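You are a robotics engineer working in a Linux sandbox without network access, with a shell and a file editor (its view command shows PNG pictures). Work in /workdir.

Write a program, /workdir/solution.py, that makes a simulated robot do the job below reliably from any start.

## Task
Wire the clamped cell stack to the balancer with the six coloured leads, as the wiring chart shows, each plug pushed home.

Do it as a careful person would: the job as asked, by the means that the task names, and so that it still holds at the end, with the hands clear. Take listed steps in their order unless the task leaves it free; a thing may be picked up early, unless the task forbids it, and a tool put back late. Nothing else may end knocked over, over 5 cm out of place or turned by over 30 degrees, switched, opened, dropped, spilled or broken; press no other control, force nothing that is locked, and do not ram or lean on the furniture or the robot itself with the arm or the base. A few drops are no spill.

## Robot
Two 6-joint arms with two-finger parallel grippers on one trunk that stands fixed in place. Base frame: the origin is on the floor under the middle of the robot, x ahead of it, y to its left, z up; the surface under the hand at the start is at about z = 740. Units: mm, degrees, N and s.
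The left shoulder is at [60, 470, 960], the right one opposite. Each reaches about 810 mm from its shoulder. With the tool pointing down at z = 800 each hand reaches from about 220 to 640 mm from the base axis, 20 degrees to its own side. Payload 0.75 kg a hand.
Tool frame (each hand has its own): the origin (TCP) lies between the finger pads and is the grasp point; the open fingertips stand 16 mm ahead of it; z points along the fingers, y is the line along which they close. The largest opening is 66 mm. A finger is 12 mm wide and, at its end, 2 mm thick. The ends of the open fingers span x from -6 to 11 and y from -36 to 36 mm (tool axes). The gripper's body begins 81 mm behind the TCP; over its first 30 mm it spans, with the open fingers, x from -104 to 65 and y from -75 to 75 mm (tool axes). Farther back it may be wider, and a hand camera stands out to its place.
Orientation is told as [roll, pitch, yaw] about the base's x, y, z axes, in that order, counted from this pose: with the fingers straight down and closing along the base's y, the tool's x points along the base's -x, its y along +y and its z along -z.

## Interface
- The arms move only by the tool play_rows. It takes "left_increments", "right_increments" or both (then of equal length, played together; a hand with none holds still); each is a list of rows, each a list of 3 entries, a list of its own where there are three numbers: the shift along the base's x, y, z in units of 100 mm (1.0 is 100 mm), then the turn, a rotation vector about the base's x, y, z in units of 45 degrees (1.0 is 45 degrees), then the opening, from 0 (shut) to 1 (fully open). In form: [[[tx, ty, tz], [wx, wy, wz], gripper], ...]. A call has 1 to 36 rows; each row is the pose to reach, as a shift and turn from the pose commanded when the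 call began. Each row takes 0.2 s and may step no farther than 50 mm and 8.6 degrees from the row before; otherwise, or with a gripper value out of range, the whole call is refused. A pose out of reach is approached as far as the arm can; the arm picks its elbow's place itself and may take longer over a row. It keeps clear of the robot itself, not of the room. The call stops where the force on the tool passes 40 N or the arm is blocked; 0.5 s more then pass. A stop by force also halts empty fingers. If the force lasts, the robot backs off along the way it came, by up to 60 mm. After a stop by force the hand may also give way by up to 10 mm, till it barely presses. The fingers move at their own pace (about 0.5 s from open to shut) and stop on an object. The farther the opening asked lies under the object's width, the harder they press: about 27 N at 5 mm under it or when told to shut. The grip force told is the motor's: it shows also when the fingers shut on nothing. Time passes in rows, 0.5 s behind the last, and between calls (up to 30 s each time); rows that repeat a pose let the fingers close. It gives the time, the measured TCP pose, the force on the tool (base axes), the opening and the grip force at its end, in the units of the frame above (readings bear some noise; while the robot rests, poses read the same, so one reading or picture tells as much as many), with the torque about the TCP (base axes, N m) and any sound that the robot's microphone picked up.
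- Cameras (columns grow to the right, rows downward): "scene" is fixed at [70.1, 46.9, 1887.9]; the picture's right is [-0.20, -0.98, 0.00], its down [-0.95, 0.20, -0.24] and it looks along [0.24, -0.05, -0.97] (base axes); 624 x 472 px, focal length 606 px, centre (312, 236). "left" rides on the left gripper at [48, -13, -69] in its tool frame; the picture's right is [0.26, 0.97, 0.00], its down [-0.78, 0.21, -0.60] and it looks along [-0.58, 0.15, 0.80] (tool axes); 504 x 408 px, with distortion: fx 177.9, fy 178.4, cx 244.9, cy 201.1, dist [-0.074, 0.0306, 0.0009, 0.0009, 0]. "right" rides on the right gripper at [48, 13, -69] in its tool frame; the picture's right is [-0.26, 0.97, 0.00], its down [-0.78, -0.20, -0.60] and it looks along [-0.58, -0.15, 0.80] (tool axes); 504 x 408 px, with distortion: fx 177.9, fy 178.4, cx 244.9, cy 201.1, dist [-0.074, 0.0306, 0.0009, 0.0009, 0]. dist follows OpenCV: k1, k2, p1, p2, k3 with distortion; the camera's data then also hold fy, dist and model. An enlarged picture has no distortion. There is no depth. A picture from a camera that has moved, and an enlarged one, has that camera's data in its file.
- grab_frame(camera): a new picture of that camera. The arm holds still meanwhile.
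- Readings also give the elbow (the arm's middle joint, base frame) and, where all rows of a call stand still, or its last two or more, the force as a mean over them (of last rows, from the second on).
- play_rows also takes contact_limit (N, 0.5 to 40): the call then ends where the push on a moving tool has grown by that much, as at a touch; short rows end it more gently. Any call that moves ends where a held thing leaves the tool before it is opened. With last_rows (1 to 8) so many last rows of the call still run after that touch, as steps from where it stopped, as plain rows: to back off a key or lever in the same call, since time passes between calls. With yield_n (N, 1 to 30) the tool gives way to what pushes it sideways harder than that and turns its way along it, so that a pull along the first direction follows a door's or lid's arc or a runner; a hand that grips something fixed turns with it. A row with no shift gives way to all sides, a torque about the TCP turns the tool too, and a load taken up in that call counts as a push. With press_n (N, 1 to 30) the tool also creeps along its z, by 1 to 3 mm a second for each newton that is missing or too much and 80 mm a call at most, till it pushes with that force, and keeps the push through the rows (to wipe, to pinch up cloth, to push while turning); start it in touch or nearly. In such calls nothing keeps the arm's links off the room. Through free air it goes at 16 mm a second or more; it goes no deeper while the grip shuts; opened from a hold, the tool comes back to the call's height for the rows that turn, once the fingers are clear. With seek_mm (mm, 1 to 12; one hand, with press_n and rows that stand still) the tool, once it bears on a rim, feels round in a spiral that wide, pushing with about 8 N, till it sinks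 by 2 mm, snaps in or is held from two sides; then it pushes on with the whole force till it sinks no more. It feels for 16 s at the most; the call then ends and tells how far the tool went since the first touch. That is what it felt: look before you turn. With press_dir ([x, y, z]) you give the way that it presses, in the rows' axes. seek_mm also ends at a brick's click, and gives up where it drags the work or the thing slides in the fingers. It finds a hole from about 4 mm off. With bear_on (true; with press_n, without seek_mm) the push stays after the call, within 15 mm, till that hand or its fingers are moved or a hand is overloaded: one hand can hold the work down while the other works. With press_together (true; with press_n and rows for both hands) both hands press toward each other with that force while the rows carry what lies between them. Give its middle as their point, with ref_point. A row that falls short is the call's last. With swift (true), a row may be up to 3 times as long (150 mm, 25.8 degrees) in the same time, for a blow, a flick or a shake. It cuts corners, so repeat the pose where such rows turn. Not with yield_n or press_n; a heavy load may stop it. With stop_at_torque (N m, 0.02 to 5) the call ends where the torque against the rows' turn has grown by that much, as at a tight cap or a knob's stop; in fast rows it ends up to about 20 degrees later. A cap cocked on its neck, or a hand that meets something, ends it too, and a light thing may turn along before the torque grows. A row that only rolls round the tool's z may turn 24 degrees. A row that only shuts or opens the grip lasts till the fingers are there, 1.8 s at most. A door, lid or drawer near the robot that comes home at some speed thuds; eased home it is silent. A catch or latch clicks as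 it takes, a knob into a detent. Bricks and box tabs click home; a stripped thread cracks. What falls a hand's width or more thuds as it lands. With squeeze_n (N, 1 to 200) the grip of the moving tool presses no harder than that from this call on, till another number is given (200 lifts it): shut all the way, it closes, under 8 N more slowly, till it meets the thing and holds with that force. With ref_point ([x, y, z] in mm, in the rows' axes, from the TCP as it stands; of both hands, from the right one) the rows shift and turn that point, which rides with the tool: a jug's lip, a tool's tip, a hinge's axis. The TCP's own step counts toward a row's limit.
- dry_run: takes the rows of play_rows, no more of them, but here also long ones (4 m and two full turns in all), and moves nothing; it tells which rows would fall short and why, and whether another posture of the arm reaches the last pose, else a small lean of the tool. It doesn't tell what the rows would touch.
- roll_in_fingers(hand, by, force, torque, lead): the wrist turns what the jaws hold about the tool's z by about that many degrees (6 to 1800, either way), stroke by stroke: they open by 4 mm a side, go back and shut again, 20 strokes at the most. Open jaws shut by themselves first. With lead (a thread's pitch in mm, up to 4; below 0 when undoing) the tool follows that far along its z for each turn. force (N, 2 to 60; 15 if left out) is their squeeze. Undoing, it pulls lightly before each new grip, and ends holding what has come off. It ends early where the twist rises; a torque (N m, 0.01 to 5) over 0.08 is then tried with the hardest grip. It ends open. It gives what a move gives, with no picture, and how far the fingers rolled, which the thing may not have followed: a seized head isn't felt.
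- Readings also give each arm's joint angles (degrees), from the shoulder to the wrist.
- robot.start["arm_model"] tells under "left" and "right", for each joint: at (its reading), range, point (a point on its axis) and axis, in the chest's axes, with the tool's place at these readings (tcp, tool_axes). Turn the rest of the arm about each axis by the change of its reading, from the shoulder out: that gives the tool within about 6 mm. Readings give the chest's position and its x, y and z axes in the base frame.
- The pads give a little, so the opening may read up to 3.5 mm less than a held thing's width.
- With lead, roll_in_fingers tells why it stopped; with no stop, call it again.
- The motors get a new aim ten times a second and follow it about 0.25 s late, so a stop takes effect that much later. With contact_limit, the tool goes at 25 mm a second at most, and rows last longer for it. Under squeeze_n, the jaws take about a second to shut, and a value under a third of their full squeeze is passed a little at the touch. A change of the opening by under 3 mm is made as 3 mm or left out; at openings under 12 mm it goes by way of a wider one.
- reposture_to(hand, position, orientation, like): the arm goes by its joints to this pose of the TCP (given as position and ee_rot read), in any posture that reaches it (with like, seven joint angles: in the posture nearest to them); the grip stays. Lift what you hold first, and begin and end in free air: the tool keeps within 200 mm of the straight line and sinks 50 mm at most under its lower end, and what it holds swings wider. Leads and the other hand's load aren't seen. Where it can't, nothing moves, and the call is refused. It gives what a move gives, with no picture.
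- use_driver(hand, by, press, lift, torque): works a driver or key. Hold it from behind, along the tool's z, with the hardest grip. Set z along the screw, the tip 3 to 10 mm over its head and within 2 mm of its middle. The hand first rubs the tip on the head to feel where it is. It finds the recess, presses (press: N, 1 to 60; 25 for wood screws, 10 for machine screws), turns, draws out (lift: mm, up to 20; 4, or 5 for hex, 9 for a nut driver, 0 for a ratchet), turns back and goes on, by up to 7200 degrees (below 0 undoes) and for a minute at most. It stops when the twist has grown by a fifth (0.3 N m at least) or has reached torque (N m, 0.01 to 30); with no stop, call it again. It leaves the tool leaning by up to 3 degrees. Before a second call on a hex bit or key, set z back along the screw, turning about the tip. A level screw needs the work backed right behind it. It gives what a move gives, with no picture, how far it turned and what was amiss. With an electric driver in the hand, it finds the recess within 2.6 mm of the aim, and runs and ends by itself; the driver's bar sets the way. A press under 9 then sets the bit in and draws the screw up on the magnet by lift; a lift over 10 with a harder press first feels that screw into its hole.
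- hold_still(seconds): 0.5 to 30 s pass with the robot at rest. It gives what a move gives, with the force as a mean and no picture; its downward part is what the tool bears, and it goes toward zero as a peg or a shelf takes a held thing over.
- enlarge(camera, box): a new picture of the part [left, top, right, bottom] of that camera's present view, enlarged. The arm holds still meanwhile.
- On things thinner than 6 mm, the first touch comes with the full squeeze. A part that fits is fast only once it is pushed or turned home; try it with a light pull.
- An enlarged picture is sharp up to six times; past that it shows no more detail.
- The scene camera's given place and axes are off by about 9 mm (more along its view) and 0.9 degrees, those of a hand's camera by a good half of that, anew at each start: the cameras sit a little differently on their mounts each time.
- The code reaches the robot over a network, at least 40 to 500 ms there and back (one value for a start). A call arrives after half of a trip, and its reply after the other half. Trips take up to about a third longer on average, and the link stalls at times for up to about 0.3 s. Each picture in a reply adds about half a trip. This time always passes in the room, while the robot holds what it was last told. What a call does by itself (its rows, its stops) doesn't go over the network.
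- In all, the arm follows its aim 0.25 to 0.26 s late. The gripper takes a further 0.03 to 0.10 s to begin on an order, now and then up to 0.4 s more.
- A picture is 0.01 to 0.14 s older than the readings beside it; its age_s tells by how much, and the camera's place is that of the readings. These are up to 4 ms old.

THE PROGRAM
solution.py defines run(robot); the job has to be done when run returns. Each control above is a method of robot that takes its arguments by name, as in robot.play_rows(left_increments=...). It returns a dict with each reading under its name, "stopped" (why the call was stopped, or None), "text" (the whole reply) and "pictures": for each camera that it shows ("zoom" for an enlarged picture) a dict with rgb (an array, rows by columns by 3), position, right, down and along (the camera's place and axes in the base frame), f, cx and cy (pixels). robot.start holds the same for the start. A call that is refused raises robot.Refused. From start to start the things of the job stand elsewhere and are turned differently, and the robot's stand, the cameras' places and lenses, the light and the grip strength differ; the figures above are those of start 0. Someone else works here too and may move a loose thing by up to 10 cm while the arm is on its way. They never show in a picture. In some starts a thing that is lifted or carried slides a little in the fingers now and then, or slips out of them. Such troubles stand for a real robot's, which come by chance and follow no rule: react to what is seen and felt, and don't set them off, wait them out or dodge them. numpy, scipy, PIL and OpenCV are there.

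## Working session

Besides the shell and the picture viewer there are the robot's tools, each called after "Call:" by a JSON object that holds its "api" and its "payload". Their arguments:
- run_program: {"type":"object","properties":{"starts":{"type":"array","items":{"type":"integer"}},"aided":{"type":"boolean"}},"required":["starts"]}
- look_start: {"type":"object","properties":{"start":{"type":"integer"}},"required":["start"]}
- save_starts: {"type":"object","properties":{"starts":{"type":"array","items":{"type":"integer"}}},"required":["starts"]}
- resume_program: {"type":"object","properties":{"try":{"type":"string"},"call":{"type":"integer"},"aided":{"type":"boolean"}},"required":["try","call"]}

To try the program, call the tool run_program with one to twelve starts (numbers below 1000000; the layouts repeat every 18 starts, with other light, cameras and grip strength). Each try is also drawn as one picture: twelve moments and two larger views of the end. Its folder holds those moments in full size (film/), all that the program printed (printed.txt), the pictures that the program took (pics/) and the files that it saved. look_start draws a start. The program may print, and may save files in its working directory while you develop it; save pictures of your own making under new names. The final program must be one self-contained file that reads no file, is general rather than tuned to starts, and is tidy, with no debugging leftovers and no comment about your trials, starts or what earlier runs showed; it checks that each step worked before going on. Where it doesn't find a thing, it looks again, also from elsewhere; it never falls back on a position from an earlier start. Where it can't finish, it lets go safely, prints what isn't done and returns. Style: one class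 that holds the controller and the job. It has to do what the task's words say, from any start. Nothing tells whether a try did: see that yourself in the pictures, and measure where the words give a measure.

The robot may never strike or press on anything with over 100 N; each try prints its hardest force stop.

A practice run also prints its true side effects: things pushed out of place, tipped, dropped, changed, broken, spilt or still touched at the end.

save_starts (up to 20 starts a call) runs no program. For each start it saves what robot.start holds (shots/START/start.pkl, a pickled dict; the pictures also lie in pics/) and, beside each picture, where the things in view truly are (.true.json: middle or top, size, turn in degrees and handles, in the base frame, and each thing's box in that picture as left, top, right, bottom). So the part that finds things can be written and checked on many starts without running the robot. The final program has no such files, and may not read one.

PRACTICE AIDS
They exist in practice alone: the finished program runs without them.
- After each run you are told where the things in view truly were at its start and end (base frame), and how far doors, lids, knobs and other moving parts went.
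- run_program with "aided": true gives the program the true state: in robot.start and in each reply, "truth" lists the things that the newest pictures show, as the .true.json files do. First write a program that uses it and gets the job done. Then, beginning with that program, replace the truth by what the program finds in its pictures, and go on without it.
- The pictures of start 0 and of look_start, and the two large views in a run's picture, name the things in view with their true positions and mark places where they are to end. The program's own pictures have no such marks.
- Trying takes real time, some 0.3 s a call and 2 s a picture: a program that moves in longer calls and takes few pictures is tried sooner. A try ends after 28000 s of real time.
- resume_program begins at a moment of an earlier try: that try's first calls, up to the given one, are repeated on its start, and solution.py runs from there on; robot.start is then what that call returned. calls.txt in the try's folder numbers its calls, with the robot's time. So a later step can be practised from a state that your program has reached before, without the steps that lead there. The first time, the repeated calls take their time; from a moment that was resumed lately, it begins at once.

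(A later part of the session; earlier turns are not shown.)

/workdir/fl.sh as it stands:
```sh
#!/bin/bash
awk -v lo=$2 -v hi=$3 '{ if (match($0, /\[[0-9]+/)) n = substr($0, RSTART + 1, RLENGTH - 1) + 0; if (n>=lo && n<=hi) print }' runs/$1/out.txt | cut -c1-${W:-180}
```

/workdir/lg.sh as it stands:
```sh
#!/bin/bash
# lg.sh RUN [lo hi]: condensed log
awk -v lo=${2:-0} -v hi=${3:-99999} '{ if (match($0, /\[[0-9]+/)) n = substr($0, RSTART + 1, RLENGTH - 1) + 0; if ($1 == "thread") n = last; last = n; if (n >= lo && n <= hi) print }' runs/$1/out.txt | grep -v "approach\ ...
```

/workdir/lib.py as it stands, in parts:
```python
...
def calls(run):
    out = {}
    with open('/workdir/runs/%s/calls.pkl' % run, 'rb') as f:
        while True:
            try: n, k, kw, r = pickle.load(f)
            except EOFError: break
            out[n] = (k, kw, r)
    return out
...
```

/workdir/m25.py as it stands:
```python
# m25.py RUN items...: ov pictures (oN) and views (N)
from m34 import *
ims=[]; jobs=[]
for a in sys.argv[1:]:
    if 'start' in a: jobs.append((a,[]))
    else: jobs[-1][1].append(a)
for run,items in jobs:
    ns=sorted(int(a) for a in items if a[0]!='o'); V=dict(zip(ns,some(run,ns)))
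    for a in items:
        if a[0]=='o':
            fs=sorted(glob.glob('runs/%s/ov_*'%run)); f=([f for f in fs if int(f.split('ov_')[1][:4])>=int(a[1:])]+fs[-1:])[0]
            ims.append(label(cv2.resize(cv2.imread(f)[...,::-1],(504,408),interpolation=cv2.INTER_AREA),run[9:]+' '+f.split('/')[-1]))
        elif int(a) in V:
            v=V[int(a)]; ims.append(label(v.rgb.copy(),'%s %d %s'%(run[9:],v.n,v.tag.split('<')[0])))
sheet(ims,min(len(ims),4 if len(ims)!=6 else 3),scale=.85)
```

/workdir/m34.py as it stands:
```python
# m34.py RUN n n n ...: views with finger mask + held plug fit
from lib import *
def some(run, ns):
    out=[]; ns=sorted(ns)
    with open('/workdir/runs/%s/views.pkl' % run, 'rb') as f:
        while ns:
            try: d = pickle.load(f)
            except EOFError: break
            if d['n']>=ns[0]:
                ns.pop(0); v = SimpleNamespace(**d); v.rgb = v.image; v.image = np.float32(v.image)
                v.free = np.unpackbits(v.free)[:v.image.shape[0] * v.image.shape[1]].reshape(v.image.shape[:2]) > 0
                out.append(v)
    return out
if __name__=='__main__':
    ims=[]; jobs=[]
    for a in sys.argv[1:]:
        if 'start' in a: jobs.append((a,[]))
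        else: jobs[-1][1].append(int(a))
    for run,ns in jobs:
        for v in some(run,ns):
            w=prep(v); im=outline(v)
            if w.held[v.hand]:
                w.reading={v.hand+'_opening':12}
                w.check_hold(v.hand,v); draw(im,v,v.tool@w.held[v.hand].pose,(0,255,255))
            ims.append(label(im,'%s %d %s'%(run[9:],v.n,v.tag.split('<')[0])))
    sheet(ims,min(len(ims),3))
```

```bash
cd /workdir && W=165 ./lg.sh 041_start134 655 817 | grep -v "rock\|back_out\|face_cable"; echo; W=165 ./lg.sh 041_start126 665 835 | grep -v "rock\|back_out\|face_cable"; echo; W=165 ./lg.sh 041_start130 355 511 | grep -v "rock\|back_out\|face_cable"
```

```text
[660-676] thread B2 True az-165 q[ 67.  39.  75. -51.  67. 102.] tip [  0.6  -0.9 -10.4] tilt [1.3 0.4] lean45.0 corner[-4.8  0.1  1.5] 
[676-681] press_home['left'] -> None False z -18.1
[685-686] shut_on['left', 'green'] -> True op 11.8 miss [ 1.8 -0.5 -2.1]
[683-686] grip_anew['left'] -> True 
[676-686] seat['left', 'B2'] -> False snap False gap None
[686-687] draw_out['left', 'B2'] -> True 
[696-697] sweep['left'] -> True 
[689-709] thread B2 True az-165 q[ 68.  40.  76. -55.  68. 105.] tip [ 0.  -1.1 -9.7] tilt [0.3 0.6] lean39.9 corner[-6.8 -0.1 -3.2] 
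[709-714] press_home['left'] -> None False z -17.1
[718-719] shut_on['left', 'green'] -> True op 11.8 miss [0.7 0.3 1. ]
[716-719] grip_anew['left'] -> True 
[709-719] seat['left', 'B2'] -> False snap False gap None
[719-720] draw_out['left', 'B2'] -> True 
[729-730] sweep['left'] -> True 
[722-743] thread B2 True az-165 q[ 68.  40.  76. -56.  68. 105.] tip [ 0.1 -1.4 -9. ] tilt [0.8 0.3] lean40.2 corner[-9.6 -0.1 -1.9] 
[743-749] press_home['left'] -> None False z -18.9
[753-754] shut_on['left', 'green'] -> True op 11.8 miss [ 3.3 -0.7 -4. ]
[751-754] grip_anew['left'] -> True 
[743-754] seat['left', 'B2'] -> False snap False gap None
[754-755] draw_out['left', 'B2'] -> True 
[765-766] sweep['left'] -> True 
[757-780] thread B2 True az165 q[ 64.  27.  98. -67.  39.  98.] tip [  0.2  -1.7 -10. ] tilt [ 0.5 -0.1] lean41.1 corner[-3.9  0.2 -2.8] 
   [783] heard: snap
[780-784] press_home['left'] -> None True z -18.2
[780-786] seat['left', 'B2'] -> True snap True gap None
[660-791] connect['left'] -> True 
[791-805] thread 3 True az-60 q[  15.   45.   84.   50.   76. -130.] tip [ -0.8   1.8 -10.4] tilt [0.5 0.8] lean40.2 corner[-7.7 -0.1 -0.5] 
   [807] heard: snap
[805-808] press_home['right'] -> None True z -17.5
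[805-810] seat['right', '3'] -> True snap True gap -0.3
[791-816] connect['right'] -> True 
[817-827] inspect['left'] -> * {'B3': None, 'B4': 0.1, 'B0': 0.5, 'T': 0.3, 'B1': -0.1, 'B2': 0.9}
[817-828] mend['left'] -> True 

[666-667] shut_on['right', 'green'] -> True op 11.8 miss [-0.7 -0.6  2. ]
[674-693] thread B2 True az-165 q[ 72.  37.  78. -50.  72. 108.] tip [ 1.5  0.7 -4.3] tilt [ 0.9 -0. ] lean44.2 corner[-5.8 -0.2  1.2] 
[693-698] press_home['left'] -> None False z -7.6
[702-704] shut_on['left', 'green'] -> False op 21.9 miss [-0.6  1.4  1.3]
[700-704] grip_anew['left'] -> False 
[693-704] seat['left', 'B2'] -> False snap False gap None
[704-704] draw_out['left', 'B2'] -> False 
[721-723] shut_on['left', 'green'] -> False op 21.1 miss [2.6 2.3 4. ]
[739-741] shut_on['left', 'green'] -> False op 27.9 miss [5.  0.6 7.6]
[751-753] shut_on['left', 'green'] -> False op 22.2 miss [-0.3  0.2  1.7]
[709-756] regrip['left', 'B2'] -> False 
[709-756] unplug['left', 'B2'] -> True 
[757-757] check_hold['left'] -> False empty
[674-757] connect['left'] -> False 
[757-757] change_over['left'] -> None 
    [766] hanging110 [17. 52.  2.] tilt 17
    [768] hanging50 [-1. -0. -1.] tilt 17
[774-776] shut_on['left', 'green'] -> False op 44.7 miss [-2.  -1.5  3.5]
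    [778] hanging50 [-1. -0.  0.] tilt 17
    [781] hanging50 [-0. -0.  0.] tilt 17
[792-793] shut_on['left', 'green'] -> True op 12.0 miss [-0.5 -0.7  1.2]
[793-794] check_hold['left'] -> False lean42.0 corner[-10.7   0.   -0.6] yaw0.0 roll0.0 op12.0
    [798] hanging50 [-3. -4.  1.] tilt 16
[804-805] shut_on['left', 'green'] -> True op 12.0 miss [-0.4 -0.9  1.2]
[805-806] check_hold['left'] -> False lean42.0 corner[-10.5   0.   -0.5] yaw0.0 roll0.0 op12.0
    [810] hanging50 [-0. -2.  0.] tilt 16
    [813] hanging50 [2. 4. 2.] tilt 16
[823-824] shut_on['left', 'green'] -> True op 12.3 miss [ 0.  -0.8  3.1]
[757-826] catch['left'] -> True 
[831-837] change_over['left'] -> None 

    [355] hanging50 [ 1.  1. -1.] tilt 23
[364-365] shut_on['left', 'black'] -> True op 11.1 miss [ 2.6  0.8 12.9]
    [370] hanging50 [2. 2. 1.] tilt 23
    [372] hanging50 [-0. -0. -0.] tilt 23
[378-380] shut_on['left', 'black'] -> False op 45.0 miss [-0.8 -1.8  3.2]
    [382] hanging50 [-0. -1.  1.] tilt 21
    [384] hanging50 [-1. -1. -1.] tilt 23
    [391] hanging110 [23. 14. 11.] tilt 23
    [393] hanging50 [-0. -0. -0.] tilt 23
[398-400] shut_on['left', 'black'] -> False op 45.2 miss [ 3.8 -0.7  9.1]
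    [402] hanging50 [1. 1. 2.] tilt 22
    [404] hanging50 [-0. -0. -0.] tilt 22
[411-413] shut_on['left', 'black'] -> False op 45.0 miss [0.8 0.5 6.2]
    [415] hanging50 [-0. -0.  1.] tilt 23
    [417] hanging50 [ 0. -0. -1.] tilt 22
[422-423] shut_on['left', 'black'] -> True op 11.8 miss [0.3 0.5 0.9]
[429-443] thread B0 True az60 q[  23.   40.   76.   51.   79. -115.] tip [ 0.6 -1.4 -9.7] tilt [-0.2 -1.4] lean40.9 corner[-15.   -0.3   0.
   [445] heard: snap
[443-446] press_home['left'] -> None True z -17.4
[443-448] seat['left', 'B0'] -> True snap True gap -0.2
[429-453] connect['left'] -> True 
[453-467] thread 1 True az-75 q[  28.   55.   59.   52.   66. -103.] tip [  2.    0.6 -10.6] tilt [0.7 1.1] lean43.9 corner[-9.1  1.  -0.6] 
[467-472] press_home['right'] -> None False z -17.8
[476-477] shut_on['right', 'black'] -> True op 11.9 miss [4.6 1.3 5.1]
[474-477] grip_anew['right'] -> True 
[467-477] seat['right', '1'] -> False snap False gap None
[477-478] draw_out['right', '1'] -> True 
[488-489] sweep['right'] -> True 
[480-499] thread 1 True az-75 q[  28.   56.   60.   54.   65. -102.] tip [  1.8   1.  -11. ] tilt [ 0.2 -1.1] lean40.5 corner[-9.4  0.5  2.9] 
   [501] heard: snap
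[499-502] press_home['right'] -> None True z -16.5
[499-504] seat['right', '1'] -> True snap True gap -0.8
[453-510] connect['right'] -> True 
[511-514] aim[] -> * c11 left op28 lean44 st0 at [ -92.  266. -116.] az173 lit12
[511-524] fetch['white'] -> True 
[511-622] wire['white'] -> None 
DONE white 623 t 1042.0 ['T', '6']
```

```bash
cd /workdir && ./fl.sh 041_start135 400 470 | grep check_hold | cut -c1-160; ./fl.sh 041_start134 660 786 | grep "rock\|check_hold\|sight" | cut -c1-160; python3 m34.py 041_start135 402 419 434 041_start134 672 683 705 716 751 786
```

```text
[401-402] check_hold['right'] -> True lean45.1 corner[ 0.8 -0.2  0.2] yaw1.3 roll2.1 op11.8
[418-419] check_hold['right'] -> True lean43.4 corner[-1.6 -0.5  2. ] yaw-0.2 roll-1.4 op12.2
[433-434] check_hold['right'] -> True lean45.1 corner[ 2.6 -0.   2.3] yaw-1.0 roll1.7 op11.8
[444-445] check_hold['right'] -> True lean41.3 corner[ 0.8  0.2 -0.9] yaw1.3 roll3.8 op12.2
[455-456] check_hold['right'] -> True lean42.7 corner[ 0.5 -0.1 -0.8] yaw-0.4 roll2.3 op11.8
[466-467] check_hold['right'] -> True lean42.6 corner[ 0.6 -0.  -0.2] yaw0.5 roll3.0 op12.0
[664-664] check_hold['left'] -> True lean45.0 corner[-3.2 -0.2  0.8] yaw-0.6 roll-1.1 op11.8
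[663-664] sight_socket['left', 'B2'] -> *  [ 1.  -0.1 -0.5] tip-m [ 0.8  2.8 39.5]
[670-670] check_hold['left'] -> True lean45.0 corner[-4.8  0.1  1.5] yaw-0.2 roll-0.8 op11.8
[669-670] sight_socket['left', 'B2'] -> *  [ 1.  -0.7  0. ] tip-m [-2.5  0.8  7.3]
[677-678] rock['left'] -> None 15 z -13.8
[678-679] rock['left'] -> None 18 z -14.9
[679-680] rock['left'] -> None 18 z -18.0
[686-687] rock['left'] -> None -10 z 53.5
[688-689] check_hold['left'] -> True lean40.3 corner[-6.9  0.1 -3.2] yaw0.3 roll-1.0 op11.8
[691-691] check_hold['left'] -> True lean39.0 corner[-4.7 -0.2 -4.1] yaw-0.1 roll-0.6 op11.8
[690-691] sight_socket['left', 'B2'] -> *  [ 0.9 -0.7 -0.2] tip-m [ 2.8  1.3 46.4]
[698-698] check_hold['left'] -> True lean39.4 corner[-6.8 -0.1 -3.3] yaw-0.1 roll-1.8 op11.8
[697-698] sight_socket['left', 'B2'] -> *  [ 1.7 -0.3 -0.5] tip-m [-8.7  1.3  6.5]
[703-703] check_hold['left'] -> True lean39.9 corner[-6.8 -0.1 -3.2] yaw-0.1 roll-2.1 op11.8
[702-703] sight_socket['left', 'B2'] -> *  [ 0.7 -0.6  0.1] tip-m [0.7 1.  7.2]
[710-711] rock['left'] -> None 15 z -13.9
[711-712] rock['left'] -> None 18 z -14.8
[712-713] rock['left'] -> None 18 z -17.4
[719-720] rock['left'] -> None -10 z 55.3
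[721-722] check_hold['left'] -> True lean41.0 corner[-9.8  0.1 -1.8] yaw-0.6 roll-0.4 op11.8
[724-724] check_hold['left'] -> True lean39.5 corner[-7.6 -0.5 -2.8] yaw-1.2 roll-1.2 op11.8
[723-724] sight_socket['left', 'B2'] -> *  [ 0.7 -0.5 -0.3] tip-m [ 0.5  0.5 46.2]
[731-731] check_hold['left'] -> True lean39.8 corner[-9.6 -0.  -2. ] yaw-0.3 roll-1.4 op11.8
[730-731] sight_socket['left', 'B2'] -> *  [ 2.  -0.3 -0.6] tip-m [-7.5  3.   6. ]
[736-736] check_hold['left'] -> True lean40.2 corner[-9.6 -0.1 -1.9] yaw-0.2 roll-1.7 op11.8
[735-736] sight_socket['left', 'B2'] -> *  [ 0.8 -0.7 -0. ] tip-m [1.3 1.5 5.8]
[744-745] rock['left'] -> None 15 z -13.7
[745-746] rock['left'] -> None 18 z -15.1
[746-747] rock['left'] -> None 18 z -16.8
[747-748] rock['left'] -> None 21 z -18.9
[754-755] rock['left'] -> None -10 z 50.5
[756-757] check_hold['left'] -> True lean41.0 corner[-4.1  0.  -2.9] yaw0.0 roll-2.0 op11.8
[760-760] check_hold['left'] -> True lean40.2 corner[-2.9  0.  -3.3] yaw-0.2 roll-0.3 op11.8
[759-760] sight_socket['left', 'B2'] -> * HIDDEN [0. 0. 0.] tip-m [ 4.9  3.4 49.1]
[767-767] check_hold['left'] -> True lean40.6 corner[-3.9  0.1 -2.8] yaw-0.6 roll-0.5 op11.8
[766-767] sight_socket['left', 'B2'] -> *  [ 0.7 -1.3  0.2] tip-m [-6.1  3.9  4.4]
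[773-773] check_hold['left'] -> True lean41.1 corner[-3.9  0.2 -2.8] yaw-0.6 roll-0.5 op11.8
[772-773] sight_socket['left', 'B2'] -> *  [ 0.6 -1.4 -0.1] tip-m [-0.4 -0.5  7.6]
[781-782] rock['left'] -> None 15 z -14.3
[782-783] rock['left'] -> None 18 z -18.4
```

View /workdir/tmp/a.png

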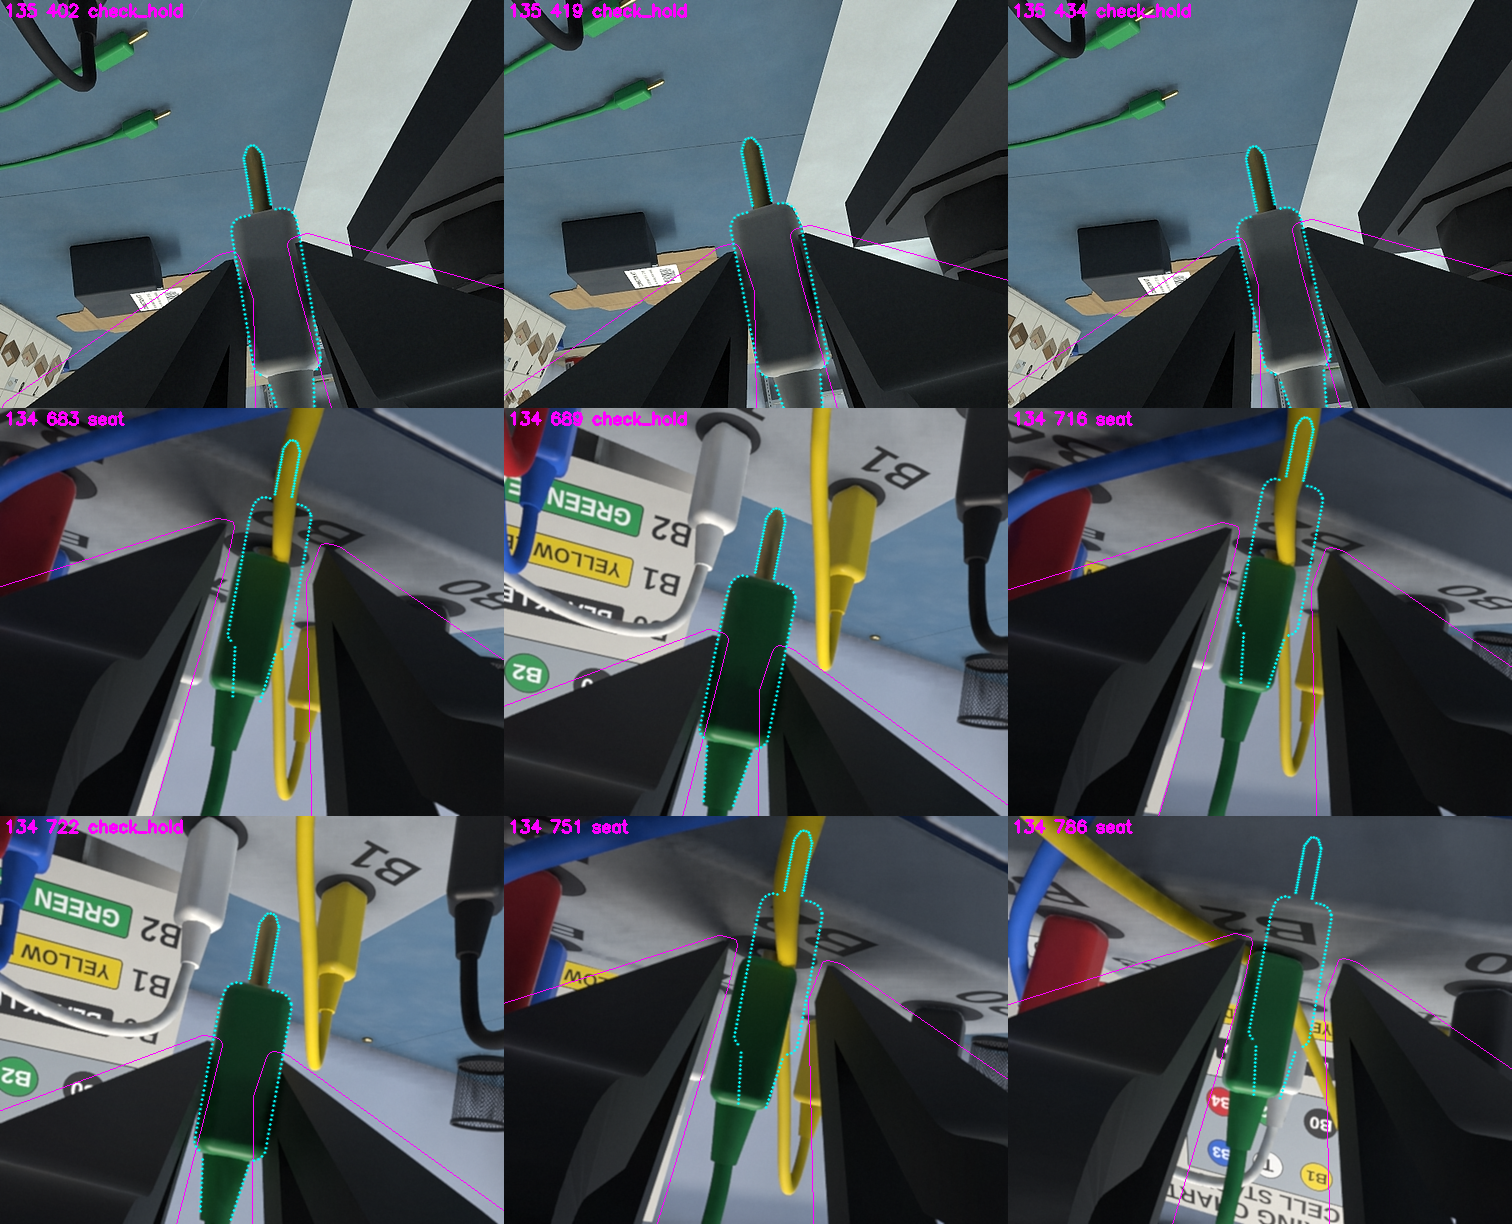

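```bash
cd /workdir && cat > m60.py <<'EOF'
from lib import *
import re
rows=[]
for d in sorted(glob.glob('runs/04[01]_start*')):
    run=d[5:]; C=calls(run)
    for l in open(d+'/out.txt'):
        m=re.match(r"\[(\d+)-(\d+)\] approach\['(\w+)'\] -> (\w+) err \[(.*)\]",l)
        if not m: continue
        a,b,h=int(m[1]),int(m[2]),m[3]
        if b==a or any(C[k][0]!='play_rows' for k in range(a+1,b+1)): continue
        kw=C[a+1][1]; r=C[b][2]
        R=Rotation.from_euler('xyz',r[h+'_ee_rot'],degrees=True).as_matrix()@np.diag([-1.,1,-1])
        holding=kw[h+'_increments'][0][2]==0
        ax=-Z if holding else R[:,2]
        F=[-np.dot(C[k][2][h+'_force'],ax) for k in range(a+1,b+1)]
        Fn=[np.linalg.norm(C[k][2][h+'_force']) for k in range(a+1,b+1)]
        rows.append((run,a,b,h,holding,r[h+'_position'][2],F[0],F[-1],max(F),max(Fn),m[5]))
for name,sel in (('held',lambda r:r[4]),('table',lambda r:not r[4] and r[5]<775),('other',lambda r:not r[4] and r[5]>=775)):
    R=[r for r in rows if sel(r)]; print(name,len(R),'Fmax pct',np.percentile([r[8] for r in R],[5,50,90,97,100]).round(1),'norm',np.percentile([r[9] for r in R],[5,50,90,97,100]).round(1))
    for r in sorted(R,key=lambda r:-r[8])[:9]: print('   ',r[0],r[1],r[2],r[3],'F0 %.1f Fend %.1f norm %.1f'%(r[6],r[7],r[9]),r[10])
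EOF
python3 m60.py; grep -n "def calls" -A8 lib.py; python3 m25.py 041_start132 784 786 788 790 793 o771 041_start133 806 808 810 812 814 o793
```

```text
held 641 Fmax pct [ 2.   3.3  4.   4.4 22.2] norm [ 3.3  4.8 10.3 14.2 24.5]
    041_start127 169 179 left F0 7.5 Fend 22.2 norm 24.5  1.3 -0.6 10.1
    041_start127 154 162 left F0 11.7 Fend 14.7 norm 21.9 -0.1  1.3  7.9
    040_start123 520 528 right F0 8.5 Fend 10.7 norm 17.0  1.  -0.5 -1.9
    041_start127 552 556 left F0 3.3 Fend 4.4 norm 7.5 -0.9 -0.5  6.6
    040_start120 1119 1123 left F0 2.3 Fend 5.6 norm 5.7  0.1 -0.1  6.3
    040_start120 1045 1049 right F0 3.0 Fend 4.9 norm 5.0 -0.7 -0.   6.1
    040_start113 816 824 right F0 2.0 Fend 1.8 norm 8.1 -0.1  0.4 -2.5
    041_start134 473 477 left F0 3.1 Fend 3.8 norm 5.1 -0.1 -1.2  7.4
    041_start135 344 352 right F0 2.8 Fend -0.4 norm 12.0  0.7  0.2 -0.9
table 152 Fmax pct [ 2.9  4.   7.9 19.7 37.2] norm [ 3.4  8.  16.9 20.2 39.1]
    041_start133 179 189 right F0 2.2 Fend 37.2 norm 39.1  0.9 -0.7  1.5
    041_start133 197 207 right F0 3.8 Fend 35.3 norm 36.3  1.2 -0.8  1.3
    041_start133 214 224 right F0 2.4 Fend 29.2 norm 30.0  0.9 -0.5  0.9
    041_start131 83 87 right F0 11.2 Fend 19.7 norm 20.9  0.2 -0.2  0.1
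    041_start133 78 88 right F0 3.3 Fend 19.9 norm 20.6  1.3 -0.2  2.1
    041_start134 76 86 right F0 1.9 Fend 18.8 norm 19.7  0.8 -0.3  1. 
    041_start127 265 271 right F0 0.3 Fend 4.8 norm 16.3 -0.8  0.8 -1.3
    041_start125 394 404 left F0 3.8 Fend 13.9 norm 14.3  0.1 -0.6  1.7
    040_start116 483 490 left F0 2.8 Fend 11.2 norm 11.3 -0.8  0.3 -1. 
other 285 Fmax pct [ 2.7  5.2  8.1  9.  22. ] norm [ 4.8 11.3 15.4 18.9 30.1]
    040_start116 435 445 left F0 22.0 Fend 18.1 norm 30.1 -36.1   0.4  61.9
    040_start116 954 960 left F0 8.1 Fend 7.7 norm 17.2 -0.4 -1.7 -1.5
    041_start127 287 292 left F0 10.0 Fend 10.5 norm 16.3  1.4 -0.3 -0.5
    041_start127 633 637 left F0 9.6 Fend 10.6 norm 18.2  0.3 -0.3  0.5
    041_start136 326 330 left F0 9.8 Fend 10.1 norm 13.6 -1.1  0.2 -0.3
    041_start127 387 391 left F0 9.8 Fend 9.4 norm 12.7 -1.   0.6 -0.4
    040_start118 348 355 left F0 8.7 Fend 4.8 norm 12.5  1.1 -0.7  0.1
    040_start116 1023 1030 left F0 5.6 Fend 6.0 norm 14.6  0.1 -0.   0.5
    041_start136 96 100 left F0 7.6 Fend 9.0 norm 14.0  0.3  0.4 -0.2
42:def calls(run):
43-    out = {}
44-    with open('/workdir/runs/%s/calls.pkl' % run, 'rb') as f:
45-        while True:
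46-            try: n, k, kw, r = pickle.load(f)
47-            except EOFError: break
48-            out[n] = (k, kw, r)
49-    return out
50-def prep(v):
```

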